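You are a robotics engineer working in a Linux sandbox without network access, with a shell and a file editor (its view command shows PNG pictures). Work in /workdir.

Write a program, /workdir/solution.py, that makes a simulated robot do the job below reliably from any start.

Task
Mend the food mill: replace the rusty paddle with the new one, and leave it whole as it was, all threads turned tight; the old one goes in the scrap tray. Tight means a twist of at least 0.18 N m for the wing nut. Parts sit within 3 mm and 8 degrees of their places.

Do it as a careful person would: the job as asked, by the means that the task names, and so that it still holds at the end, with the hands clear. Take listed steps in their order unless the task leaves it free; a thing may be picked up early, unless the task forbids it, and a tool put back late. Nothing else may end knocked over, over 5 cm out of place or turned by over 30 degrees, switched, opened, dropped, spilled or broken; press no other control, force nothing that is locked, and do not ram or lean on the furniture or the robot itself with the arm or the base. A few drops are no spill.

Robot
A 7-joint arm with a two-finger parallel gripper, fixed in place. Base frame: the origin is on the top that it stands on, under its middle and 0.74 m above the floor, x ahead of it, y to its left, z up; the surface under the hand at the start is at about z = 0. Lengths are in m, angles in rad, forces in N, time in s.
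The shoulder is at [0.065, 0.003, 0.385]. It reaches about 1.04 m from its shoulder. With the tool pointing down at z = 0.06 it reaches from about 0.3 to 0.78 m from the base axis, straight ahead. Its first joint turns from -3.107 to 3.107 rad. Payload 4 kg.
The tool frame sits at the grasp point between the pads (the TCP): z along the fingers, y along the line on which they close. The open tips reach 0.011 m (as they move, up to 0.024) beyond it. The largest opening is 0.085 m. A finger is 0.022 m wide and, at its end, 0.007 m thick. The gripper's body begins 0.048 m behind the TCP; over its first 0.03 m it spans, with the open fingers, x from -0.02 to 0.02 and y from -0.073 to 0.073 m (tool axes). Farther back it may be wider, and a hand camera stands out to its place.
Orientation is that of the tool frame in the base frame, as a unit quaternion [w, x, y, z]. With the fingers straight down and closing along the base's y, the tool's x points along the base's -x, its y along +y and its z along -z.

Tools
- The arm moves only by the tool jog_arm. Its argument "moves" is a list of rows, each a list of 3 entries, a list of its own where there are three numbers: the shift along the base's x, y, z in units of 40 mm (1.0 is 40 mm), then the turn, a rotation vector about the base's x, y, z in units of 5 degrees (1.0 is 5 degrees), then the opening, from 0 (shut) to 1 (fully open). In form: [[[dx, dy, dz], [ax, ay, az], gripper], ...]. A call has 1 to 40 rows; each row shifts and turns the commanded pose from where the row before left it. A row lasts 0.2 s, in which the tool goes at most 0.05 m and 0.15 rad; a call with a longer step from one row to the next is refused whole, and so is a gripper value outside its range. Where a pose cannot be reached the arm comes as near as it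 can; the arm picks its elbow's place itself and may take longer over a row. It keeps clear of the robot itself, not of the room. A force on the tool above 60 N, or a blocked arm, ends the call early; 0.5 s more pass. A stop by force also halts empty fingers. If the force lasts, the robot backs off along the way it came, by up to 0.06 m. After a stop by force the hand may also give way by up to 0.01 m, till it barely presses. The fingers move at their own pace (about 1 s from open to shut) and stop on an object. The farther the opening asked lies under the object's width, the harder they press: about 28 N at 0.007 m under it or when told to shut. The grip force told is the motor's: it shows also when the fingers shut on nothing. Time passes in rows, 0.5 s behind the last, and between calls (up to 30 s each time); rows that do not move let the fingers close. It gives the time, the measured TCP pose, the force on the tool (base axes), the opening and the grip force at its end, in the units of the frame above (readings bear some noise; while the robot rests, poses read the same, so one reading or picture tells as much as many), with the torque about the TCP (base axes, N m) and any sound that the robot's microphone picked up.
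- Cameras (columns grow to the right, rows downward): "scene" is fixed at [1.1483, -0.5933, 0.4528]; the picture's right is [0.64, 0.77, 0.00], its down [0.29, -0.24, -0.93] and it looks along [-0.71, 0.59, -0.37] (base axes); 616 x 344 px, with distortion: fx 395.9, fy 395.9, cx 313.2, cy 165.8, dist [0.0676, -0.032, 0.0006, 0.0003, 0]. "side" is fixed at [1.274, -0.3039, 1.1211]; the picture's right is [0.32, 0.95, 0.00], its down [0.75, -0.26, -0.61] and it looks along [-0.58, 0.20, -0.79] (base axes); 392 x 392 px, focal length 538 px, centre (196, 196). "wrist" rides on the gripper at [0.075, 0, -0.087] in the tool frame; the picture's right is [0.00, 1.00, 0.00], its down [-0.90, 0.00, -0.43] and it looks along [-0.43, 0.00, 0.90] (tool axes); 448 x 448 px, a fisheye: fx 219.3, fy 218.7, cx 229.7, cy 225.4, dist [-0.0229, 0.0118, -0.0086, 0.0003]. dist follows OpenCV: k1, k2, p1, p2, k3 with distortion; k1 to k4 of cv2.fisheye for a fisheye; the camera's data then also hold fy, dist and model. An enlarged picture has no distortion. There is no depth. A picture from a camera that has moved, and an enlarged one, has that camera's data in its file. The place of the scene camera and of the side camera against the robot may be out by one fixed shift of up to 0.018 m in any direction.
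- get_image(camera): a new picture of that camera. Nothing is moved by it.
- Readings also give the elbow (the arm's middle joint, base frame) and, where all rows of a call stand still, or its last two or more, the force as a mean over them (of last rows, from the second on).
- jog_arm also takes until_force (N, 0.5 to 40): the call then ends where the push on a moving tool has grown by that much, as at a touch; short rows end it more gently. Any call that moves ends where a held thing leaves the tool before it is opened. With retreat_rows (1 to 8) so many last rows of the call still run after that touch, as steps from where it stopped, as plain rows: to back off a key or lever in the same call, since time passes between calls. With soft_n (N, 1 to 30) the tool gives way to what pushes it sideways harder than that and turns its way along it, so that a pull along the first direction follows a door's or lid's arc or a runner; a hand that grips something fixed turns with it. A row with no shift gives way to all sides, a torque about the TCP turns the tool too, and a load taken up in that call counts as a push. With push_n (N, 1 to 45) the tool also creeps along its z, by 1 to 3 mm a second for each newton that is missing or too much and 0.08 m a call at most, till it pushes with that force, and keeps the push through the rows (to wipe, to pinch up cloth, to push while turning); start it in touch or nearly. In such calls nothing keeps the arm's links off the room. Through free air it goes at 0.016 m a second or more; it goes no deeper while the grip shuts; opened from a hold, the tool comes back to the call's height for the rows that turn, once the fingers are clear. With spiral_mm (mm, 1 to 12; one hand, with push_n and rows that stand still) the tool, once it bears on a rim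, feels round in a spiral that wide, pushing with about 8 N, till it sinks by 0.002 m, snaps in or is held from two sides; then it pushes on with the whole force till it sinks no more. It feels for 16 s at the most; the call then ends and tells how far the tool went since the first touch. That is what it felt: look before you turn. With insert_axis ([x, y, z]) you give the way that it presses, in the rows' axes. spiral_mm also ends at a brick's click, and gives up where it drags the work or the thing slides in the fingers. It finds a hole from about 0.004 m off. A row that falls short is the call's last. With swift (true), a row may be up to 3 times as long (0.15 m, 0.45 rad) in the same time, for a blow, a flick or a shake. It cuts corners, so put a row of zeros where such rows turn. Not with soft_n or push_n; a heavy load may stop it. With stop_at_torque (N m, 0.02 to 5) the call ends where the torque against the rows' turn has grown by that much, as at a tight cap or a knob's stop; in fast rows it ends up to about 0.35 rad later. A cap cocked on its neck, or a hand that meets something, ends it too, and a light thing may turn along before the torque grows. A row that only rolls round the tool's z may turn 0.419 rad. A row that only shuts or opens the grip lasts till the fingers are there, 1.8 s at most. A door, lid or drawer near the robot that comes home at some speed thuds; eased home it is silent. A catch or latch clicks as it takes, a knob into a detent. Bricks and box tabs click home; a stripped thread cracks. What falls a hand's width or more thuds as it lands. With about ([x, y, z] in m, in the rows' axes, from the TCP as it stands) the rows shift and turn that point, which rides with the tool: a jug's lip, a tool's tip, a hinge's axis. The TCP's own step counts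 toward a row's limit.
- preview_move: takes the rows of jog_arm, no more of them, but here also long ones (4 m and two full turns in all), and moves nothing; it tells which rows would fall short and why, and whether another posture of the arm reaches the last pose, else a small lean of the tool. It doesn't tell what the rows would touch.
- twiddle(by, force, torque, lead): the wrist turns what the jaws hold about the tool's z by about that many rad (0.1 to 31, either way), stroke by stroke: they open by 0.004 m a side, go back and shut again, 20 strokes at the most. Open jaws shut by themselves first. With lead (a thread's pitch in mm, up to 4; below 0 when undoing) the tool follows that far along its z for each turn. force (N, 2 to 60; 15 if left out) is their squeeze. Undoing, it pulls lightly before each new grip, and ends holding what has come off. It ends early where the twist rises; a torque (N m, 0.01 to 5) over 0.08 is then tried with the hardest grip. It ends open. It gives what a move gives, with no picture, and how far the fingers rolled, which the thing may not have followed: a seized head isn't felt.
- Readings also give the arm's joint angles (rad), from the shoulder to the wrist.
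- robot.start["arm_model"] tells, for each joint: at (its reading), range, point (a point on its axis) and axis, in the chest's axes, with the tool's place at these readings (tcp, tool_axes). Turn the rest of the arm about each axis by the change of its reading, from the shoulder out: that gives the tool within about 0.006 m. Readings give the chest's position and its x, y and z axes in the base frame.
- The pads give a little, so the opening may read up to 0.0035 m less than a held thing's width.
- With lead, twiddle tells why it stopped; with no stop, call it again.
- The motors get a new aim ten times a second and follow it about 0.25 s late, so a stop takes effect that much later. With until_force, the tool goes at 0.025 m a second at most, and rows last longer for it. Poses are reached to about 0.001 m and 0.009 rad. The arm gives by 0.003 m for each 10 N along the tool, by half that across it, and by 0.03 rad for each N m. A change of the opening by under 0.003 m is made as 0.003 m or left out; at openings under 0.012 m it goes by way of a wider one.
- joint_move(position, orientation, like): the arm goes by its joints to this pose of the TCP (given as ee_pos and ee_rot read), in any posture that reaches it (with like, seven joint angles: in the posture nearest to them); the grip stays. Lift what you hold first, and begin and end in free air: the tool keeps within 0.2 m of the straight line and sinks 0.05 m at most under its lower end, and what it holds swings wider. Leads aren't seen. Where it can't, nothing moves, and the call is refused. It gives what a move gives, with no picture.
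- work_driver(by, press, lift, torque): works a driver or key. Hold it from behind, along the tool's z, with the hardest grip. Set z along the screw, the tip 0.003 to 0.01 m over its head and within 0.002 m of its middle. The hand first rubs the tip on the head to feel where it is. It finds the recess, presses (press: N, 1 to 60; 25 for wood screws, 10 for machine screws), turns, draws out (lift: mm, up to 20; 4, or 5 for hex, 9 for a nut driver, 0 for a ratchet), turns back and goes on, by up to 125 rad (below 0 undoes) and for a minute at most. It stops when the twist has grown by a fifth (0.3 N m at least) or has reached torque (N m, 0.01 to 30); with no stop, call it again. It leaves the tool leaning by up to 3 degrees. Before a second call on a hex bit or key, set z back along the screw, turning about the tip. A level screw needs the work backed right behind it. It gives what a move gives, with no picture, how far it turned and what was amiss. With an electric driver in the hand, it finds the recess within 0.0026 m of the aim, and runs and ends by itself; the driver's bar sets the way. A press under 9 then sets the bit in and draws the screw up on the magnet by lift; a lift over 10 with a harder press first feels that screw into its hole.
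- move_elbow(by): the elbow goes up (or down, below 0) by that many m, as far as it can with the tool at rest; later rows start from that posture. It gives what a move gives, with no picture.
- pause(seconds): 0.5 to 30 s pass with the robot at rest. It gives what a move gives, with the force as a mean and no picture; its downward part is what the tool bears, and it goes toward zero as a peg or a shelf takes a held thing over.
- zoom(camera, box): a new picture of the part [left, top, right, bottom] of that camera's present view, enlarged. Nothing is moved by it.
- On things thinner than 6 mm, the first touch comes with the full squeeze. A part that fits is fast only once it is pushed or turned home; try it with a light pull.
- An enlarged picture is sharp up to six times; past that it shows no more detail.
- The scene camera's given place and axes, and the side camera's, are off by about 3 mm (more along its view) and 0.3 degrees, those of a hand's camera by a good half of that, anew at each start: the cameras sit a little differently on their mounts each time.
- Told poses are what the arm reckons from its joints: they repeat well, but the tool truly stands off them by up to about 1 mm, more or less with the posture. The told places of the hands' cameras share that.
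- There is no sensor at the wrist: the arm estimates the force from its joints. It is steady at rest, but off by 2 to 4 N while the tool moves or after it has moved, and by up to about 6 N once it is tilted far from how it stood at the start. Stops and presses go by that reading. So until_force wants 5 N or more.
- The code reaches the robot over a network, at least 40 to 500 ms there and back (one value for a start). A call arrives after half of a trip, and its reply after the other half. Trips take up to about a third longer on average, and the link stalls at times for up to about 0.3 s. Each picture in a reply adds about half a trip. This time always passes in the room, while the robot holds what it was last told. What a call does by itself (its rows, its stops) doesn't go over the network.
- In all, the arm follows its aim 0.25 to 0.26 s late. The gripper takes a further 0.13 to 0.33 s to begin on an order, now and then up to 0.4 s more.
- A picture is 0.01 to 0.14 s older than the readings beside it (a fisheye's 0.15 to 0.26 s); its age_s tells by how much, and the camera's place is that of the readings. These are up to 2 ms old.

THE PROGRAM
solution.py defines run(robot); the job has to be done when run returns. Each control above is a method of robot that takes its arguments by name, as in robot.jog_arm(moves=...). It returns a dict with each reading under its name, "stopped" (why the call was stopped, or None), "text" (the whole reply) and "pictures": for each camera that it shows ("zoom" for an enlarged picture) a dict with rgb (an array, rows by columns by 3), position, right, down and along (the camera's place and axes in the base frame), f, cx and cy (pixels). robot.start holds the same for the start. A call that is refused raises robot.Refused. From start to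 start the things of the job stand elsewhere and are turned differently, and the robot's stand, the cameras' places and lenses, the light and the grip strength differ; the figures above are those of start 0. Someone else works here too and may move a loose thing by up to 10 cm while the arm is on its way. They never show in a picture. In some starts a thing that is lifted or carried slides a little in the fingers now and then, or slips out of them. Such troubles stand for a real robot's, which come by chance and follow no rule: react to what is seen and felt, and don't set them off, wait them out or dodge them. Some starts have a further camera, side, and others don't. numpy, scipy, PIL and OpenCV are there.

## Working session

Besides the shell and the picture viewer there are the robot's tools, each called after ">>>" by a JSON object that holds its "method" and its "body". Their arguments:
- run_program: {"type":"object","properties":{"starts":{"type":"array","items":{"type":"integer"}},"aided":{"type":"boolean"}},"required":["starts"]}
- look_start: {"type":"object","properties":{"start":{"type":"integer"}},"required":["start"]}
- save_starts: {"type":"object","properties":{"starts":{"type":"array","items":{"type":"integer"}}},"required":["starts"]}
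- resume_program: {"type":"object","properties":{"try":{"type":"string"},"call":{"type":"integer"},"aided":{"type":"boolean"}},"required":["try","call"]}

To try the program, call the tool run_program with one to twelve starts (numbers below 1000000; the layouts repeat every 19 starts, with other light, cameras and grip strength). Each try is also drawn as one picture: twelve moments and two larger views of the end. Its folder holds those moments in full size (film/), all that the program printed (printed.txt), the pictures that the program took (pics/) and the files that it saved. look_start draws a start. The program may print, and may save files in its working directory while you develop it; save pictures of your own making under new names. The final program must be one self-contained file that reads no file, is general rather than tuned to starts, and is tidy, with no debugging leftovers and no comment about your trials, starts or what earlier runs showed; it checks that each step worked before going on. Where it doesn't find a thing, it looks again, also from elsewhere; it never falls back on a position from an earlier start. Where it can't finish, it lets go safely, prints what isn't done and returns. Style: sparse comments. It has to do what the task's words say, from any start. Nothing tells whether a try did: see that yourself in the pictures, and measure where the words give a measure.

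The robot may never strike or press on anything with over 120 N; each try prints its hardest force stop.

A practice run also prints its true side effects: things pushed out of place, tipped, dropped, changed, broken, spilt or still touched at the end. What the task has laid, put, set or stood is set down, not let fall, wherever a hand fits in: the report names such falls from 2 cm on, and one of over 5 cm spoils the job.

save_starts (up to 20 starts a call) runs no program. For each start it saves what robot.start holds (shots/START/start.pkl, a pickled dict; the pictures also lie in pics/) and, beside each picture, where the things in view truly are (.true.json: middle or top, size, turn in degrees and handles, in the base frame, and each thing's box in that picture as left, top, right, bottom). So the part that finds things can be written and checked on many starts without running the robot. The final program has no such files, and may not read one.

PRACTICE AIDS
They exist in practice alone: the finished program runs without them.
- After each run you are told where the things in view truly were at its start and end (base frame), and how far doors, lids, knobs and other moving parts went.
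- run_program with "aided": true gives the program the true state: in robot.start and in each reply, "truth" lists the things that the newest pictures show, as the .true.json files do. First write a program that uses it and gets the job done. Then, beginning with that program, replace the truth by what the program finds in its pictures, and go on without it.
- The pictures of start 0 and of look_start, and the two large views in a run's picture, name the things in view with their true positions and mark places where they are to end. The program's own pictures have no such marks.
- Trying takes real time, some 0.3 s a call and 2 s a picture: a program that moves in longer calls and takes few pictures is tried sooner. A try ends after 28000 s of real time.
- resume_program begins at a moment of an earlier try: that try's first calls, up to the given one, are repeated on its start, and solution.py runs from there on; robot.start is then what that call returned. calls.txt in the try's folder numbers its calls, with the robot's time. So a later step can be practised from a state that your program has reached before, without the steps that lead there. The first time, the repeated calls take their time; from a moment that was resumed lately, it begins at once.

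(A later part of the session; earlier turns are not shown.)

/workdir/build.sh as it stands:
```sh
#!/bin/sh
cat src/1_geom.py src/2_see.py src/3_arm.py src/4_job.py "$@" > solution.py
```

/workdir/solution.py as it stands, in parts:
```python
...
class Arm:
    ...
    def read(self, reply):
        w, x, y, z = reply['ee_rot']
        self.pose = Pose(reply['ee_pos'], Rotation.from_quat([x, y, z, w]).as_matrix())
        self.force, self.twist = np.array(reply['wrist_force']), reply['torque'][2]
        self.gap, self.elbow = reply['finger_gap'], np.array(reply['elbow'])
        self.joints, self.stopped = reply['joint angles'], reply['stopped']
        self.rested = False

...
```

```bash
cd /workdir && sed -n 440,860p src/4_job.py
```

```text
    # Choosing places and grasps

    def spots(self, every):
        """Bare points of the table that the hand reaches straight down."""
        spots = self.table.cells[::every, ::every].reshape(-1, 3)
        spots = spots[abs(flat(spots - self.arm.shoulder) - 0.49) < 0.13]
        return spots[self.table.at(self.table.free, spots) > 0.03]

    def berths(self, part):
        """Free spots of the table near the mill, the best for each heading of the part."""
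        table, mill, spots = self.table, self.mill.pose.p, self.spots(3)
        ways = mill + np.linspace(0, 1, 12)[:, None, None] * (spots - mill)
        penalty = flat(spots - mill) + 3 * (0.13 - table.at(table.tall, ways).min(0)).clip(0)
        posts = self.posts(part)
        posts[:, 3] += 0.02 * (posts[:, 3] > 0.13)
        found = []
        for yaw in np.arange(0, 360, 30) * DEG:
            own = part.posts(upright(NIL, yaw))
            room = (self.room(spots[:, None] + own[:, :3], posts) - own[:, 3]).min(1)
            worth = 8 * room.clip(None, 0.065) - penalty
            if room[worth.argmax()] > 0.02:
                found.append((worth.max(), upright(spots[worth.argmax()], yaw)))
        if not found:
            raise Failed(f'there is no room on the table for the {part.name}')
        best = max(worth for worth, _ in found)
        return [(3 * (best - worth), pose) for worth, pose in found]

    def stands(self, part):
        """Poses on the table, as near upright as the hand can hold a fallen part, its top leaning outward."""
        arm, posts, found = self.arm, self.posts(part), []
        raised = righting(self.hold)[1] @ self.hold
        for spot in self.spots(9):
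            for yaw in np.arange(0, 360, 30) * DEG:
                pose = raised.turned(yaw * Z)
                pose += spot - pose @ part.body.middle * [1, 1, 0] - (pose @ part.body.pts)[:, 2].min() * Z
                room = min(self.room(pose @ part.body.pts[::5], posts).min(), 0.07)
                if room > 0.03:
                    inward = np.sin(pose.tilt) - pose.R[:, 2] @ heading(arm.bearing(spot))
                    found.append((flat(spot - arm.pose.p) - 20 * room + inward, pose))
        if not found:
            raise Failed(f'there is no room on the table for the {part.name}')
        return found

    def tray_spots(self, part):
        inside = lattice(0.02, 2 * MM)
        spots = self.tray.pose @ inside
        room = np.minimum(0.075 - abs(inside).max(1), aside(spots, self.mill.posts()[:3]).min(-1))
        spot = spots[(room.clip(None, 0.066) - 0.05 * flat(inside)).argmax()] * [1, 1, 0] + TRAY_FLOOR * Z
        return [(0, upright(spot, yaw * DEG)) for yaw in range(0, 360, 15)]

    def strain(self, pose, opening, posts):
        """The cost of a pose of the hand; infinite where the arm can't take it."""
        arm = self.arm
        P, r = hand_balls(pose, opening)
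        if abs(arm.roll(pose)) > 165 * DEG or not arm.reaches(pose) or (P[2:, 2] - r[2:]).min() < 4 * MM:
            return np.inf
        return (0.1 * arm.roll(pose) ** 2 + 40 * self.crowding(pose, opening, posts)
                + 20 * max(arm.stretch(pose) - 0.69, 0) * (pose.tilt < 179 * DEG))

    def plan(self, part, goals):
        """The grasp that best suits both the part where it is and one of the goals."""
        posts, stance, opening = self.posts(part), part.stance(), self.opening(part)
        if part.askew:
            posts = np.r_[posts, part.posts()[flat(part.posts()[:, :3] - stance @ part.waist) > 0.035]]
        starts = [(cost + self.strain(stance @ grasp, opening, posts), grasp)
                  for cost, grasp in (part.fallen_grasps() if part.askew else part.grasps)]
        best, choice = np.inf, None
        for cost, grasp in sorted(starts, key=lambda s: s[0]):
            if cost >= best:
                break
            if part.askew:
                cost += 3 * righting(grasp.inv())[0]
            else:
                cost += min(more + self.strain(goal @ grasp, opening, posts) for more, goal in goals)
            if cost < best:
                best, choice = cost, grasp
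        return choice

    def choose(self, goals):
        """The goal that best suits the way the part is held, as (cost, pose)."""
        arm, posts, costs = self.arm, self.posts(self.held), []
        for cost, goal in goals:
            pose = goal @ self.hold.inv()
            beyond = 100 + arm.stretch(pose) + (abs(arm.roll(pose)) > 165 * DEG)
            costs.append((cost + min(self.strain(pose, arm.gap + 0.029, posts), beyond), goal))
        return min(costs, key=lambda c: c[0])

    def opening(self, part):
        return part.girth() + (0.018 if part.askew else 0.029)

    # Taking and placing

    def take(self, part, goals):
        """Shuts the fingers on a part, after seeing from close by that it is still there."""
        arm = self.arm
        for _ in range(7):
            expected, opening = part.pose, self.opening(part)
            grasp = self.plan(part, goals(part)) or self.plan(part, self.berths(part))
            if grasp is None:
                raise Failed(f'the {part.name} is out of reach')
            self.travel(arm.leaned(part.stance() @ grasp + HOVER * Z), opening)
            if not self.confirm(part):
                continue
            half = part.pose.turned(np.pi * Z)
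            if part.period < 4 and near(half, expected, 8 * MM, 10 * DEG):
                part.pose = half
            if not near(part.pose, expected, 8 * MM, 10 * DEG):
                continue
            expected, target = part.pose, part.stance() @ grasp
            arm.settle(target + 0.024 * Z, MM)
            if not arm.lower(0.024, 9, 4 * MM) or (part.askew and arm.pose.p[2] - target.p[2] < 5 * MM):
                arm.settle(target, 0.7 * MM)
                if part.askew or (self.sight(part, 2 * MM, 0.0) and near(part.pose, expected, 3 * MM, 6 * DEG)):
                    arm.grip(0.0)
                    if abs(arm.gap - part.girth()) < (8 if part.askew else 4) * MM:
                        self.held, self.hold = part, arm.pose.inv() @ part.pose
                        return
                    arm.grip(opening)
            self.rise(HOVER)
            if part.pose.p[2] < 0.03:
                self.hunt(part, part.pose.p)
        raise Failed(f'the fingers find no hold on the {part.name}')

    def lift(self):
        """Straight up off its seat, and out from under the mill's rim if it stands there."""
        arm, part = self.arm, self.held
        self.rise(0.036, 5 * MM)
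        p = (arm.pose @ self.hold).p
        lack = (part.posts()[:, 3] + 8 * MM - aside(part.posts(), self.mill.posts()[:3]).min(1)).max()
        if p[2] < 0.07 and lack > 0:
            away = (p - self.mill.pose.p) * [1, 1, 0] / flat(p - self.mill.pose.p)
            arm.move(arm.aim + 1.3 * lack * away, step=0.01)
        if not part.askew:
            self.gauge()

    def touch_down(self, goal):
        """Lowers the held part till it bears; True if that is near the height of its goal."""
        arm, part = self.arm, self.held
        for force in (6, 9):
            arm.lower((arm.pose @ self.hold).p[2] - goal.p[2] + 6 * MM, force)
            part.pose = arm.pose @ self.hold
            if part.pose.p[2] - goal.p[2] < 5 * MM + 0.051 * np.sin(abs(part.pose.tilt - goal.tilt)):
                return True
        return False

    def seat(self, goal, above, within, test=None):
        """Lowers the held part onto its goal, a little aside each time that it doesn't go home."""
        arm, part = self.arm, self.held
        for nudge in (NIL, NIL, X, -X, Y, -Y, 2 * X, -2 * X):
            self.gauge()
            for height in above:
                pose = arm.leaned((goal + height * Z) @ self.hold.inv())
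                arm.settle(pose + 1.2 * MM * turn(pose.yaw * Z) @ nudge, within)
            if self.touch_down(goal) and (test is None or test(goal)):
                return
            self.rise(max(goal.p[2] + above[0] - (arm.pose @ self.hold).p[2], 2 * MM), 5 * MM)
        raise Failed(f'the {part.name} does not go down to its place')

    def release(self):
        arm, part = self.arm, self.held
        arm.grip(min(OPEN, max(self.opening(part), arm.gap + 0.02)))
        self.held = None
        arm.move(arm.aim + -0.03 * arm.aim.R[:, 2], arm.aim + -0.03 * arm.aim.R[:, 2] + 0.03 * Z,
                 step=0.01, rest=True)

    def bring(self, part, goals, put):
        """Takes a part and puts it at one of its goals; starts over if it is lost or sits badly."""
        arm = self.arm
        for _ in range(8):
            try:
                self.take(part, goals)
                if part in self.nuts and part.pose.p[2] > RIM_TOP:
                    self.unscrew(part)
                self.lift()
                if part.askew:
                    self.stand_up(part)
                elif self.choose(goals(part))[0] > 100 and part is not self.old:
                    self.set_down(part, self.berths)
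                elif put(part, goals):
                    return
            except Lost:
                p, self.held = arm.pose.p, None
                arm.reach_for(arm.aim + 0.02 * Z, opening=self.opening(part))
                if part.pose.p[2] > 0.03 and flat(p - part.pose.p) < 0.04:
                    self.confirm(part)
                else:
                    self.hunt(part, p)
        raise Failed(f'the {part.name} could not be put in its place')

    def hover(self, goals, height):
        goal = self.choose(goals)[1]
        self.travel(self.arm.leaned((goal + height * Z) @ self.hold.inv()))
        return goal

    def vacant(self, part, goal):
        """Whether the table is still bare where the held part is to go; what isn't goes on the map."""
        table, view = self.table, self.arm.look()
        held = self.arm.pose @ self.hold @ part.body.pts
        taken = table.under(part.posts(goal), 0.02) & view.sees(table.cells) & ~table.bare(view, table.cells)
        taken &= ~view.behind(table.cells, held)
        taken = cv2.morphologyEx(taken.astype(np.uint8), cv2.MORPH_OPEN, np.ones((3, 3))) > 0
        if taken.any():
            table.free = np.minimum(table.free, table.distances(taken))
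        return not taken.any()

    def hover_over_free(self, part, goals):
        for _ in range(4):
            goal = self.hover(goals(part), 0.11)
            if self.vacant(part, goal):
                break
        return self.hover([(0, goal)], 0.03)

    def set_down(self, part, goals):
        self.seat(self.hover_over_free(part, goals), [0.01], 2 * MM)
        self.release()
        part.pose = upright(part.pose.p * [1, 1, 0], part.pose.yaw)
        self.confirm(part)
        return True

    def stand_up(self, part):
        """Tips the hand over with a fallen part in it and lets that settle on its foot."""
        self.touch_down(self.hover_over_free(part, self.stands))
        self.release()
        self.hunt(part, part.pose @ part.body.middle)

    def scrapped(self):
        return self.old.pose.p[2] < 0.01 and abs(self.tray.pose.inv() @ self.old.pose.p).max() < 0.035

    def check_tray(self):
        if not self.sight(self.tray, 0.01) and not self.find_tray(self.overview(self.tray.pose.p)):
            raise Failed('the scrap tray is nowhere to be seen')

    def scrap(self, part, goals):
        for _ in range(4):
            goal, expected = self.hover(goals(part), 0.13), self.tray.pose
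            self.check_tray()
            if flat(self.tray.pose.p - expected.p) < 8 * MM:
                self.hover([(0, goal)], 0.035)
                if self.sight(self.tray) and flat(self.tray.pose.p - expected.p) < 8 * MM:
                    break
        self.seat(goal, [0.03], 2 * MM)
        self.release()
        part.pose = upright(part.pose.p * [1, 1, 0] + TRAY_FLOOR * Z, part.pose.yaw)
        self.confirm(part)
        self.check_tray()
        return self.scrapped()

    def press_home(self, goal):
        arm = self.arm
        arm.run([(arm.aim + (goal.p[2] - MM - self.held.pose.p[2]) * Z, 0.0)] * 2)
        return (arm.pose @ self.hold).p[2] - goal.p[2] < 3 * MM

    def fit(self, part, goals):
        """Puts a part on its pin, studs or square."""
        arm = self.arm
        above = {self.new: [0.02], self.bridge: [0.035, 0.021], self.crank: [0.019]}[part]
        goal = self.hover(goals(part), above[0] + 0.01)
        self.seat(goal, above, 0.5 * MM, self.press_home)
        askew = wrap(self.home[part].yaw - goal.yaw)
        if abs(askew) > 2 * DEG:
            arm.run(arm.spin_rows(arm.aim, askew, 0.0, 0.05, goal.p))
        self.release()
        part.pose = goal = goal.turned(askew * Z)
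        self.confirm(part)
        return (np.linalg.norm(part.pose.p - goal.p) < 2.5 * MM and not part.askew
                and abs(wrap(part.pose.yaw - goal.yaw, part.period)) < 5 * DEG)

    # The wing nuts

    def regrip(self, nut, sense):
        """Opens, turns back by half a turn, looks how high the nut stands and shuts on it again."""
        arm = self.arm
        axis = min(self.studs, key=lambda s: flat(s - nut.pose.p))
        arm.grip(self.opening(nut))
        self.held = None
        nut.pose = upright(axis + nut.pose.p[2] * Z, arm.aim.yaw)
        arm.run(arm.spin_rows(arm.aim, -sense * np.pi, arm.opening))
        arm.raise_elbow()
        arm.settle(hand(axis + max(BRIDGE_TOP + 0.0255, nut.pose.p[2] + 0.0225) * Z, arm.aim.yaw), 0.7 * MM)
        self.sight(nut, 0.0, 45 * DEG, 4 * MM)
        idle = arm.twist
        arm.grip(0.0)
        if abs(arm.gap - nut.width) > 5 * MM:
            raise Lost(f'the {nut.name} is off its stud')
        self.held, self.hold = nut, arm.pose.inv() @ nut.pose
        return idle

    def follows_pull(self):
        """Pulls lightly; the hand stays up only if the nut came along."""
        arm = self.arm
        start, low, gap = arm.aim, arm.pose.p[2], arm.gap
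        arm.run([(start + (low + 4 * MM - start.p[2]) * Z, 0.0)] * 2)
        if arm.pose.p[2] - low > 2.5 * MM and gap - arm.gap < 0.7 * MM:
            return True
        arm.run([(start, 0.0)])
        return False

    def unscrew(self, nut):
        """Half turns till the nut is free."""
        arm = self.arm
        for _ in range(24):
            angle = max(np.pi / 2 - arm.roll(arm.aim), 0.1)
            arm.run(arm.spin_rows(arm.aim, angle, 0.0))
            nut.pose += PITCH * angle / (2 * np.pi) * Z
            if nut.pose.p[2] > THREAD_TOP - 1.2 * MM and self.follows_pull():
                return
            self.regrip(nut, 1)
        raise Failed(f'the {nut.name} does not come off')

    def stud_tops(self, nut):
        stud = self.studs[self.nuts.index(nut)]
        return [(0, upright(stud + THREAD_TOP * Z, self.arm.bearing(stud) + a * DEG)) for a in (-40, 140)]

    def start_thread(self, goal):
        arm = self.arm
        pressed = arm.aim + (goal.p[2] - 0.5 * MM - self.held.pose.p[2]) * Z
        arm.run(arm.spin_rows(pressed, -150 * DEG - arm.roll(arm.aim), 0.0, 0.14, goal.p))
        self.held.pose = goal
        return not self.follows_pull()

    def screw(self, nut, goals):
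        """Sets a nut on its stud and turns it down till it is tight on the bridge."""
        arm = self.arm
        goal = max((g for _, g in goals(nut)), key=lambda g: arm.roll(g @ self.hold.inv()))
        self.hover([(0, goal)], 0.016)
        self.seat(goal, [0.005], 0.4 * MM, self.start_thread)
        for _ in range(26):
            idle = self.regrip(nut, -1)
            if self.tighten(nut, idle):
                break
            nut.pose += -PITCH / 2 * Z
        else:
            raise Failed(f'the {nut.name} does not get tight')
        self.held = None
        nut.pose = upright(nut.pose.p, arm.aim.yaw + 20 * DEG)
        self.sight(nut, 0.0, 45 * DEG, 4 * MM)
        self.rise(HOVER)
        return nut.pose.p[2] < BRIDGE_TOP + 2.2 * MM

    def tighten(self, nut, idle):
        """Turns the held nut on to the end of a stroke. True if it bears a twist that goes when the fingers open."""
        arm = self.arm
        step = 0.1 if nut.pose.p[2] < BRIDGE_TOP + 1.8 * MM else 0.2
        while arm.roll(arm.aim) > -85 * DEG:
            if arm.run(arm.spin_rows(arm.aim, -np.pi / 2 - arm.roll(arm.aim), 0.0, step), stop_at_torque=TIGHT):
                break
            for _ in range(8):
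                arm.run(arm.spin_rows(arm.aim, -0.05, 0.0))
                twist = arm.twist
                if twist - idle > TIGHT:
                    arm.grip(self.opening(nut))
                    if twist - arm.twist > 0.65 * TIGHT:
                        return True
                    idle = arm.twist
                    arm.grip(0.0)
        return False

    # The whole of it

    def take_apart(self):
        for part in [self.crank] + self.nuts + [self.bridge]:
            self.bring(part, self.berths, self.set_down)
        self.old.pose = upright(self.mill.pose.p + PIN * Z, self.home[self.crank].yaw)
        self.study(self.old, 0.24, self.mill.pose.yaw)
        self.home[self.new] = upright(self.mill.pose.p + PIN * Z, self.old.pose.yaw)

    def homes(self, part):
        return [(0, self.home[part])]

    def mount_crank(self):
        """The crank goes on the square as it now stands."""
        yaw = self.home[self.crank].yaw
        self.shaft.pose = upright(self.mill.pose.p + PIN * Z, self.new.pose.yaw)
        self.study(self.shaft, 0.22, yaw)
        goal = upright(self.shaft.pose.p * [1, 1, 0] + SHOULDER * Z,
                       yaw + wrap(self.shaft.pose.yaw - yaw, np.pi / 2))
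        self.bring(self.crank, lambda part: [(0, goal)], self.fit)

    def review(self):
        self.peer(self.old.pose.p, 0.26)
        self.check_tray()
        self.confirm(self.old)
        if not self.scrapped():
            self.bring(self.old, self.tray_spots, self.scrap)

    def steps(self):
        yield 'finding the mill and its parts', self.survey
        yield 'taking the mill apart', self.take_apart
        yield 'the rusty paddle into the scrap tray', lambda: self.bring(self.old, self.tray_spots, self.scrap)
        yield 'the new paddle in', lambda: self.bring(self.new, self.homes, self.fit)
        yield 'the bridge on', lambda: self.bring(self.bridge, self.homes, self.fit)
        for nut in self.nuts:
            yield f'the {nut.name} tight', lambda n=nut: self.bring(n, self.stud_tops, self.screw)
        yield 'the crank on', self.mount_crank
        yield 'a last look at the scrap tray', self.review

    def withdraw(self):
        arm = self.arm
        if self.held in self.nuts and self.held.pose.p[2] > RIM_TOP and not self.follows_pull():
            self.release()
        if self.held:
            self.stand_up(self.held) if self.held.askew else self.set_down(self.held, self.berths)
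        arm.reach_for(arm.leaned(arm.aim + max(0.3 - arm.aim.p[2], MM) * Z))


def run(robot):
    job = Job(robot)
    todo = list(job.steps())
    try:
        while todo:
            todo[0][1]()
            todo.pop(0)
        print('The mill is mended.')
    except (Failed, robot.Refused) as trouble:
        print(f'Stopped: {trouble}. Not done: ' + ', '.join(name for name, _ in todo) + '.')
    try:
        job.withdraw()
    except (Failed, robot.Refused) as trouble:
        print(f'The hand could not withdraw: {trouble}.')
```

```bash
cd /workdir && cat dev/hooks.py dev/sum.py dev/fits.py dev/ov.py; nproc
```

```text
# ---- dev hooks
import time as _time, pickle as _pk
_LOG = open('log.txt', 'w')
_S = dict(clock=0.0, n=0, pics=0, truth={})
def _log(*a):
    print(f"[{_S['n']:4d} {_S['clock']:6.1f}]", *a, file=_LOG, flush=True)
def _fmt(p):
    if p is None: return 'None'
    return f"({p.p[0]*1000:.1f},{p.p[1]*1000:.1f},{p.p[2]*1000:.1f} y{p.yaw/DEG:.1f} t{p.tilt/DEG:.1f})"
class _Robot:
    def __init__(self, r): self.r = r; self.start = r.start; self.Refused = r.Refused
    def __getattr__(self, k):
        f = getattr(self.r, k)
        def g(**kw):
            _S['n'] += 1
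            try: rep = f(**kw)
            except self.Refused as e:
                _log('REFUSED', k, e); raise
            _S['clock'] = rep.get('clock', _S['clock'])
            if rep.get('truth'): _S['truth'] = rep['truth']
            o = {a: b for a, b in kw.items() if a not in ('moves', 'box', 'camera')}
            if 'ee_pos' in rep and k != 'move_elbow' and (o or len(kw.get('moves', [])) == 1 and abs(kw['moves'][0][1][2]) > .3 or rep['stopped'] or 'short' in rep['text']):
                _log('   ', k, o, 'n', len(kw.get('moves', [])), np.round(np.array(rep['ee_pos'])*1000, 1), 'F', np.round(rep['wrist_force'], 1), 'T', rep['torque'][2], 'gap', round(rep['finger_gap']*1000, 1), '|', (rep['stopped'] or '')[:90], '|', ' '.join(l for l in rep['text'].split('\n') if 'short' in l or 'sound' in l or 'heard' in l)[:200])
            return rep
        return g
def _wrap(cls, name, after=None):
    f = getattr(cls, name)
    def g(self, *a, **k):
        names = ' '.join(x.name for x in a if isinstance(x, Thing))
        if not after: _log('>', name, names)
        try: r = f(self, *a, **k)
        except Failed as e:
            _log('!', name, type(e).__name__, e); raise
        if after: after(self, r, *a, **k)
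        return r
    setattr(cls, name, g)
_MODELS = {id(v): k for k, v in list(globals().items()) if isinstance(v, Edges)}
_FITS = []
def _m(self, r, model, *a, **k):
    _log('  match', _MODELS.get(id(model)), f'{r[0]:.2f}', _fmt(r[1]), 'pic', getattr(self, 'n', None))
    _FITS.append((getattr(self, 'n', None), _MODELS.get(id(model)), r[0], r[1].p, r[1].R, self.pose.p, self.pose.R, self.gap))
    _pk.dump(_FITS, open('fits.pkl', 'wb'))
_wrap(View, 'match', _m)
def _p(self, r, *a, **k): _S['pics'] += 1
_wrap(Arm, 'picture', _p)
def _l(self, r, *a, **k): r.n = _S['pics']
_wrap(Arm, 'look', _l)
np.set_printoptions(suppress=True, linewidth=200)
_wrap(Arm, 'settle', lambda s, r, goal, *a: _log('  settled', np.round((s.pose.p-goal.p)*1000, 2), np.round(rotvec(s.pose.R@goal.R.T)/DEG, 2), 'at', _fmt(goal), 'roll', round(s.roll(goal)/DEG)))
_wrap(Arm, 'grip', lambda s, r, o: _log('  grip', round(o*1000), 'gap', round(s.gap*1000, 1), 'F', np.round(s.force, 1), 'T', s.twist, 'j', np.round(s.joints, 2)))
_wrap(Job, 'gauge', lambda s, r: _log('  hold', np.round(s.hold.p*1000, 2), 'axis', np.round(np.arcsin(s.hold.R[:2, 2])/DEG, 1), 'yaw', round(s.hold.yaw/DEG, 1), 'gap', round(s.arm.gap*1000, 1)))
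_wrap(Job, 'measure_mill', lambda s, r, g: _log('  cal', r, np.round(s.arm.error/np.repeat([MM, DEG], 3), 2), _fmt(s.mill.pose)))
_discover = discover
def discover(views, model, p, *a):
    r = _discover(views, model, p, *a)
    _log('  discover', _MODELS.get(id(model)), np.round([f[0] for f in r], 2), _fmt(r[0][1]), 'near', np.round(p*1000), 'pics', [v.n for v in views])
    for v in views: _FITS.append((v.n, _MODELS.get(id(model)), r[0][0], r[0][1].p, r[0][1].R, v.pose.p, v.pose.R, v.gap))
    _pk.dump(_FITS, open('fits.pkl', 'wb'))
    return r
_wrap(Job, 'vacant', lambda s, r, p, g: _log('  vacant' if r else '  TAKEN', _fmt(g), 'pic', _S['pics']))
_wrap(Job, 'follows_pull', lambda s, r: _log('  pull', r, round(s.arm.pose.p[2]*1000, 1), round(s.arm.gap*1000, 1)))
_wrap(Job, 'press_home', lambda s, r, g: _log('  home', r, round(((s.arm.pose @ s.hold).p[2]-g.p[2])*1000, 1), np.round(s.arm.force, 1)))
for _n in ('stand_up', 'review', 'hunt', 'take', 'lift', 'seat', 'release', 'bring', 'set_down', 'scrap', 'fit', 'unscrew', 'screw', 'regrip', 'study', 'withdraw'):
    if hasattr(Job, _n): _wrap(Job, _n)
_run = run
def run(robot):
    t = _time.process_time()
    try: _run(_Robot(robot))
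    finally: _log('end; cpu', round(_time.process_time() - t))
import sys,glob,re
for d in sorted(glob.glob(f'/workdir/runs/{sys.argv[1]}_start*'),key=lambda s:int(s.split('start')[-1])):
    L=open(d+'/log.txt').read().split('\n')
    last={}; sc={}
    for l in L:
        m=re.search(r'match (\w+) (\S+)',l)
        if m: sc.setdefault(m.group(1),[]).append(float(m.group(2)))
    print('==',d.split('/')[-1],len(L),'lines',L[-2][-24:],' '.join(f'{k}:{min(v):.2f}' for k,v in sc.items()))
    n=0
    for i,l in enumerate(L):
        if ' ! ' in l and l.split(' ! ')[1].split(' ',1)[1]==last.get('e'): continue
        if ' ! ' in l: last['e']=l.split(' ! ')[1].split(' ',1)[1]
        elif '> take' in l: last['e']=None
        if ' ! ' in l or '> hunt' in l or 'REFUSED' in l or 'short by' in l or 'blocked' in l or 'sound' in l or 'heard' in l:
            n+=1
            if n<=int(sys.argv[2]) if len(sys.argv)>2 else 8: print('  ',i+1,re.sub(r'\[[-\d. ]+\] T','T',l)[:210])
# usage: fits.py RUNDIR pic pic ...   -> tmp/a.png with the fitted models drawn
import sys; sys.path.insert(0,'/workdir/dev')
from off import *
def pics(d): return [f for f in sorted(glob.glob(d+'/pics/*.png'),key=lambda f:int(f.split('/')[-1].split('_')[0])) if not f.split('/')[-1].startswith('000')]
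def getview(d,n):
    F=[f for f in pickle.load(open(d+'/fits.pkl','rb')) if f[0]==n]
    v=view(wristpics(d)[n-1],None,F[0][7] if F else 0.085)
    if F: v.pose=Pose(F[0][5],F[0][6])
    return v,F
def wristpics(d): return [f for f in pics(d) if 'wrist' in f or 'zoom' in f]
if __name__=='__main__':
    d=sys.argv[1]; ims=[]
    for a in sys.argv[2:]:
        n=int(a.rstrip('r')); v,F=getview(d,n)
        im=draw(v,[] if a.endswith('r') else [(globals()[f[1]],Pose(f[3],f[4])) for f in F[-1:] if f[1]],448/v.rgb.shape[1])
        cv2.putText(im,a+(' %.2f'%F[-1][2] if F else ''),(4,14),0,.5,(255,0,255)); ims.append(im)
    save(tile(ims,3))
import sys; sys.path.insert(0,'/workdir/dev')
from fits import *
def lines(v,model,pose,scale=1,im=None):
    if im is None: im=cv2.resize(v.rgb.astype(np.uint8),None,fx=scale,fy=scale,interpolation=cv2.INTER_CUBIC)
    sh=model.shown(pose.inv()@v.pose.p)
    a=v.project(pose@(model.pts-.3*model.tan)); b=v.project(pose@(model.pts+.3*model.tan))
    for p,q in zip(a[sh],b[sh]):
        cv2.line(im,tuple(int(x*16) for x in (p+.5)*scale-.5),tuple(int(x*16) for x in (q+.5)*scale-.5),(0,255,0),1,cv2.LINE_AA,4)
    return im
2
```

```bash
cd /workdir && ./build.sh dev/hooks.py && python -c "import ast;ast.parse(open('solution.py').read())" && python -m pyflakes solution.py 2>&1 | head
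```

```text
python3.13: No module named pyflakes
```

>>> {"method": "run_program", "body": {"starts": [1,4,8]}}

```text
start 1: the program ran to its end; ended at 802 s after 456 calls; force stops 0; side effects: none; picture: runs/019_start1/film.png
truly, at the start (base frame, m): new paddle middle [0.38, -0.017, 0.042], turned 162.0 degrees; red bridge middle [0.573, -0.205, 0.103], turned 135.0 degrees; mill crank middle [0.58, -0.176, 0.135], turned 75.0 degrees; wing nut middle [0.642, -0.274, 0.118], turned 135.0 degrees; wing nut middle [0.503, -0.136, 0.118], turned 135.0 degrees; rusty paddle middle [0.573, -0.205, 0.086], turned 75.0 degrees; scrap top [0.682, -0.331, 0.004], turned -31.0 degrees; leaflet middle [0.371, -0.502, 0.133], turned 132.0 degrees
truly, at the end (base frame, m): new paddle middle [0.573, -0.205, 0.086], turned 76.0 degrees; red bridge middle [0.573, -0.205, 0.103], turned 135.0 degrees; mill crank middle [0.548, 0.036, 0.024], turned 179.0 degrees; wing nut middle [0.457, 0.111, 0.01], turned -150.0 degrees; wing nut middle [0.673, 0.015, 0.01], turned 180.0 degrees; rusty paddle middle [0.686, -0.344, 0.046], turned 15.0 degrees; scrap top [0.682, -0.331, 0.004], turned -31.0 degrees
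Stopped: the hand fell short of its goal. Not done: the first wing nut tight, the second wing nut tight, the crank on, a last look at the scrap tray.

start 4: the program ran to its end; ended at 671 s after 405 calls; force stops 0; side effects: none; picture: runs/019_start4/film.png
truly, at the start (base frame, m): new paddle middle [0.647, 0.329, 0.042], turned 51.0 degrees; red bridge middle [0.537, 0.099, 0.103], turned 45.0 degrees; mill crank middle [0.566, 0.091, 0.135], turned -15.0 degrees; wing nut middle [0.468, 0.03, 0.118], turned 45.0 degrees; wing nut middle [0.607, 0.168, 0.118], turned 45.0 degrees; rusty paddle middle [0.537, 0.099, 0.086], turned -15.0 degrees; scrap top [0.409, -0.024, 0.004], turned 75.0 degrees; leaflet middle [0.305, 0.345, 0.133], turned 64.0 degrees; scrap tray middle [0.409, -0.024, 0.011], turned 75.0 degrees
truly, at the end (base frame, m): new paddle middle [0.538, 0.099, 0.086], turned -15.0 degrees; red bridge middle [0.406, -0.253, 0.005], turned -60.0 degrees; mill crank middle [0.642, -0.124, 0.024], turned 0.0 degrees; wing nut middle [0.432, -0.22, 0.01], turned -57.0 degrees; wing nut middle [0.529, -0.185, 0.01], turned -29.0 degrees; rusty paddle middle [0.406, -0.027, 0.046], turned -30.0 degrees; scrap top [0.409, -0.024, 0.004], turned 75.0 degrees; scrap tray middle [0.409, -0.024, 0.011], turned 75.0 degrees
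Stopped: the fingers find no hold on the bridge. Not done: the bridge on, the first wing nut tight, the second wing nut tight, the crank on, a last look at the scrap tray.

start 8: the program ran to its end; ended at 1023 s after 582 calls; force stops 0; side effects: none; picture: runs/019_start8/film.png
truly, at the start (base frame, m): new paddle middle [0.542, -0.02, 0.042], turned 68.0 degrees; red bridge middle [0.502, -0.205, 0.103], turned 135.0 degrees; mill crank middle [0.51, -0.176, 0.135], turned 75.0 degrees; wing nut middle [0.571, -0.274, 0.118], turned 135.0 degrees; wing nut middle [0.433, -0.136, 0.118], turned 135.0 degrees; rusty paddle middle [0.502, -0.205, 0.086], turned 75.0 degrees; scrap top [0.686, -0.389, 0.004], turned 135.0 degrees; leaflet middle [0.287, -0.378, 0.133], turned 153.0 degrees
truly, at the end (base frame, m): new paddle middle [0.502, -0.205, 0.086], turned 75.0 degrees; red bridge middle [0.501, -0.205, 0.103], turned 135.0 degrees; mill crank middle [0.509, -0.177, 0.135], turned 75.0 degrees; wing nut middle [0.571, -0.274, 0.118], turned -105.0 degrees; wing nut middle [0.433, -0.136, 0.118], turned -82.0 degrees; rusty paddle middle [0.684, -0.388, 0.046], turned 74.0 degrees; scrap top [0.686, -0.389, 0.004], turned 135.0 degrees; scrap tray middle [0.686, -0.389, 0.011], turned 135.0 degrees; leaflet middle [0.287, -0.378, 0.133], turned 153.0 degrees
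The mill is mended.
```

```bash
cd /workdir && python dev/sum.py 019 20; tail -60 runs/019_start1/log.txt | cut -c1-220
```

```text
== 019_start1 385 lines  456  802.3] end; cpu 61 MILL:0.73 TRAY:0.49 PADDLE:0.06 NUT:0.64 CRANK:0.70 NUT_BODY:0.50 BRIDGE:0.60
   9 [  18   32.2] > hunt new paddle
   207 [ 260  449.9]     jog_arm {} n 21 [516.6  81.1 162.9] F T 0.06 gap 0.0 | stopped in row 15: the held thing left the tool; the commanded pose is now the measured on | heard: thud
   208 [ 260  449.9] ! set_down Lost it slipped out of the fingers
   209 [ 261  451.2] > hunt second wing nut
   228 [ 302  536.7] > hunt second wing nut
   307 [ 376  667.7] > hunt new paddle
   369 [ 444  781.8]     jog_arm {} n 29 [500.2 -48.6 166. ] F T 0.01 gap 16.8 |  | out of reach, approached as far as the arm can: row 17 (row 17: joint 7 at its end (1 is at the shoulder); short by 0.007 m and 0.105
   370 [ 444  781.8] ! screw Short the hand fell short of its goal
== 019_start4 341 lines  405  670.6] end; cpu 57 MILL:0.77 TRAY:0.62 PADDLE:0.67 NUT:0.81 CRANK:0.50 BRIDGE:0.04
   9 [  18   29.9] > hunt new paddle
   298 [ 322  535.0] > hunt bridge
   304 [ 334  555.9] > hunt bridge
   310 [ 347  576.8] > hunt bridge
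   316 [ 360  598.1] > hunt bridge
   322 [ 372  618.1] > hunt bridge
   328 [ 384  637.5] > hunt bridge
   334 [ 397  657.6] > hunt bridge
   337 [ 404  665.2] ! take Failed the fingers find no hold on the bridge
== 019_start8 530 lines  582 1023.4] end; cpu 41 MILL:0.77 TRAY:0.72 PADDLE:0.56 NUT:0.67 CRANK:0.66 BRIDGE:0.61 SHAFT:0.82
   9 [  19   34.5] > hunt new paddle
[ 398  711.9]   hold [-0.98 -0.86 80.75] axis [-0.3  0.4] yaw -119.8 gap 16.0
[ 401  715.3]   settled [-0.22 -0.07 -0.45] [ 0.08  0.03 -0.05] at (573.7,-205.9,144.7 y-44.9 t179.5) roll -23
[ 402  718.6]     jog_arm {'until_force': 6} n 13 [ 573.9 -205.6  124.5] F [0.8 0.9 0.5] T 0.1 gap 15.6 | stopped in row 13: the force on the tool changed by as much as was asked; the commanded po | 
[ 403  719.6]   home True -0.2 [0.8 0.9 0.5]
[ 403  719.6] > release 
[ 404  721.2]   grip 45 gap 45.2 F [-0.7  0.6  0.9] T 0.19 j [-0.73  1.01 -0.66  1.42 -2.45 -0.96  2.25]
[ 406  723.9]   match PADDLE 0.74 (573.4,-204.5,44.0 y75.5 t0.5) pic 102
[ 406  723.9] > bring bridge
[ 406  723.9] > take bridge
[ 408  728.3]   match BRIDGE 0.86 (350.1,-225.4,0.2 y119.8 t0.1) pic 103
[ 409  730.2]   settled [-0.13  0.28  0.28] [-0.09 -0.17  0.32] at (350.1,-225.4,49.7 y-60.2 t174.0) roll -22
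[ 410  732.1]     jog_arm {'until_force': 9} n 6 [ 350.  -225.8   25.9] F [0.5 0.6 0.4] T 0.11 gap 57.1 |  | 
[ 412  734.2]   settled [-0.63  0.28 -0.52] [-0.18 -0.12  0.22] at (350.1,-225.4,25.7 y-60.2 t174.0) roll -22
[ 414  735.0]   match BRIDGE 0.74 (350.0,-224.9,0.3 y119.8 t0.2) pic 104
[ 415  737.1]   grip 0 gap 28.1 F [-0.8  0.6  1.5] T 0.16 j [-0.43  0.91  0.27  2.23 -2.03  0.18  1.57]
[ 415  737.1] > lift 
[ 417  739.8]   match BRIDGE 0.67 (350.8,-224.4,36.3 y119.9 t0.3) pic 105
[ 417  739.8]   match BRIDGE 0.67 (350.8,-224.5,36.3 y119.9 t0.2) pic 105
[ 417  739.8]   hold [-2.72 -0.72 25.13] axis [ 6.  -0.1] yaw -179.9 gap 28.1
[ 417  739.8] > fit bridge
[ 418  744.2] > seat 
[ 419  744.2]   match BRIDGE 0.63 (573.2,-204.5,142.5 y135.3 t0.5) pic 106
[ 419  744.2]   match BRIDGE 0.63 (573.2,-204.5,142.4 y135.3 t0.6) pic 106
[ 419  744.2]   hold [-2.73 -0.74 25.55] axis [ 5.7 -0.2] yaw -179.8 gap 28.1
[ 425  750.1]   settled [-0.69  0.09 -0.49] [-0.04  0.36  0.36] at (572.5,-205.5,158.7 y-44.9 t174.3) roll -23
[ 427  752.2]   settled [ 0.31 -0.01  0.31] [ 0.01 -0.16  0.27] at (572.5,-205.5,144.7 y-44.9 t174.3) roll -23
[ 428  755.6]     jog_arm {'until_force': 6} n 14 [ 573.4 -205.5  123.3] F [-2.  -0.3 -0.1] T 0.1 gap 28.1 | stopped in row 14: the force on the tool changed by as much as was asked; the commanded po | 
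[ 429  756.6]   home True -0.4 [-0.9  0.3  0.2]
[ 429  756.6] > release 
[ 430  758.2]   grip 57 gap 57.6 F [-1.1 -0.6  0.7] T 0.16 j [-0.72  0.96 -0.64  1.56 -2.33 -0.81  2.1 ]
[ 432  760.9]   match BRIDGE 0.70 (574.4,-205.1,98.0 y135.4 t0.4) pic 107
[ 432  760.9] > bring first wing nut
[ 432  760.9] > take first wing nut
[ 434  765.2]   match NUT 0.88 (674.2,15.0,0.2 y150.4 t0.1) pic 108
[ 435  767.0]   settled [-0.57  0.21 -0.13] [-0.11  0.03 -0.1 ] at (674.2,15.0,49.7 y-29.6 t180.0) roll -31
[ 436  768.9]     jog_arm {'until_force': 9} n 6 [673.4  14.6  26.2] F [-1.4  1.1  1.1] T 0.11 gap 45.6 |  | 
[ 438  771.0]   settled [ 0.53 -0.29  0.77] [-0.14 -0.08 -0.1 ] at (674.2,15.0,25.7 y-29.6 t180.0) roll -31
[ 440  771.8]   match NUT 0.82 (674.4,15.0,0.3 y150.4 t0.1) pic 109
[ 441  774.0]   grip 0 gap 16.8 F [ 0.1  0.6 -0.1] T 0.05 j [-0.27  1.28 -0.69  1.14 -2.33 -0.98  2.13]
[ 441  774.0] > lift 
[ 443  776.7]   match NUT 0.69 (674.6,15.9,36.2 y150.6 t0.2) pic 110
[ 443  776.7]   match NUT 0.69 (674.5,15.9,36.2 y150.7 t0.2) pic 110
[ 443  776.7]   hold [-0.03 -0.42 25.56] axis [-0.4 -0.4] yaw 179.9 gap 16.8
[ 443  776.7] > screw first wing nut
[ 444  781.8]     jog_arm {} n 29 [500.2 -48.6 166. ] F [-0.9  1.2  0.2] T 0.01 gap 16.8 |  | out of reach, approached as far as the arm can: row 17 (row 17: joint 7 at its end (1 is at the shoulder); short by 0.007 m an
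[ 444  781.8] ! screw Short the hand fell short of its goal
[ 444  781.8] ! bring Short the hand fell short of its goal
[ 444  781.8] > withdraw 
[ 444  781.8] > set_down first wing nut
[ 448  789.7]   vacant (673.3,15.1,0.0 y180.0 t0.0) pic 111
[ 449  791.4] > seat 
[ 450  791.4]   match NUT 0.76 (673.3,15.6,29.7 y179.8 t0.1) pic 112
[ 450  791.4]   match NUT 0.76 (673.3,15.6,29.7 y179.8 t0.2) pic 112
[ 450  791.4]   hold [-0.03 -0.42 25.58] axis [-0.3 -0.4] yaw 179.8 gap 16.8
[ 451  793.1]   settled [-0.28  0.39  0.42] [-0.04 -0.11 -0.29] at (673.5,14.5,35.6 y-0.2 t179.5) roll -2
[ 452  795.3]     jog_arm {'until_force': 6} n 9 [673.3  14.4  25.9] F [-0.7  0.7  1.4] T 0.12 gap 16.8 | stopped in row 8: the force on the tool changed by as much as was asked; the commanded pos | 
[ 452  795.3] > release 
[ 453  797.0]   grip 46 gap 45.6 F [-0.3  0.8  0.8] T 0.12 j [-0.22  1.24 -0.54  1.15 -2.49 -0.92  2.73]
[ 455  799.6]   match NUT 0.89 (673.6,15.1,0.1 y179.8 t0.1) pic 113
[ 456  802.3] end; cpu 61
```

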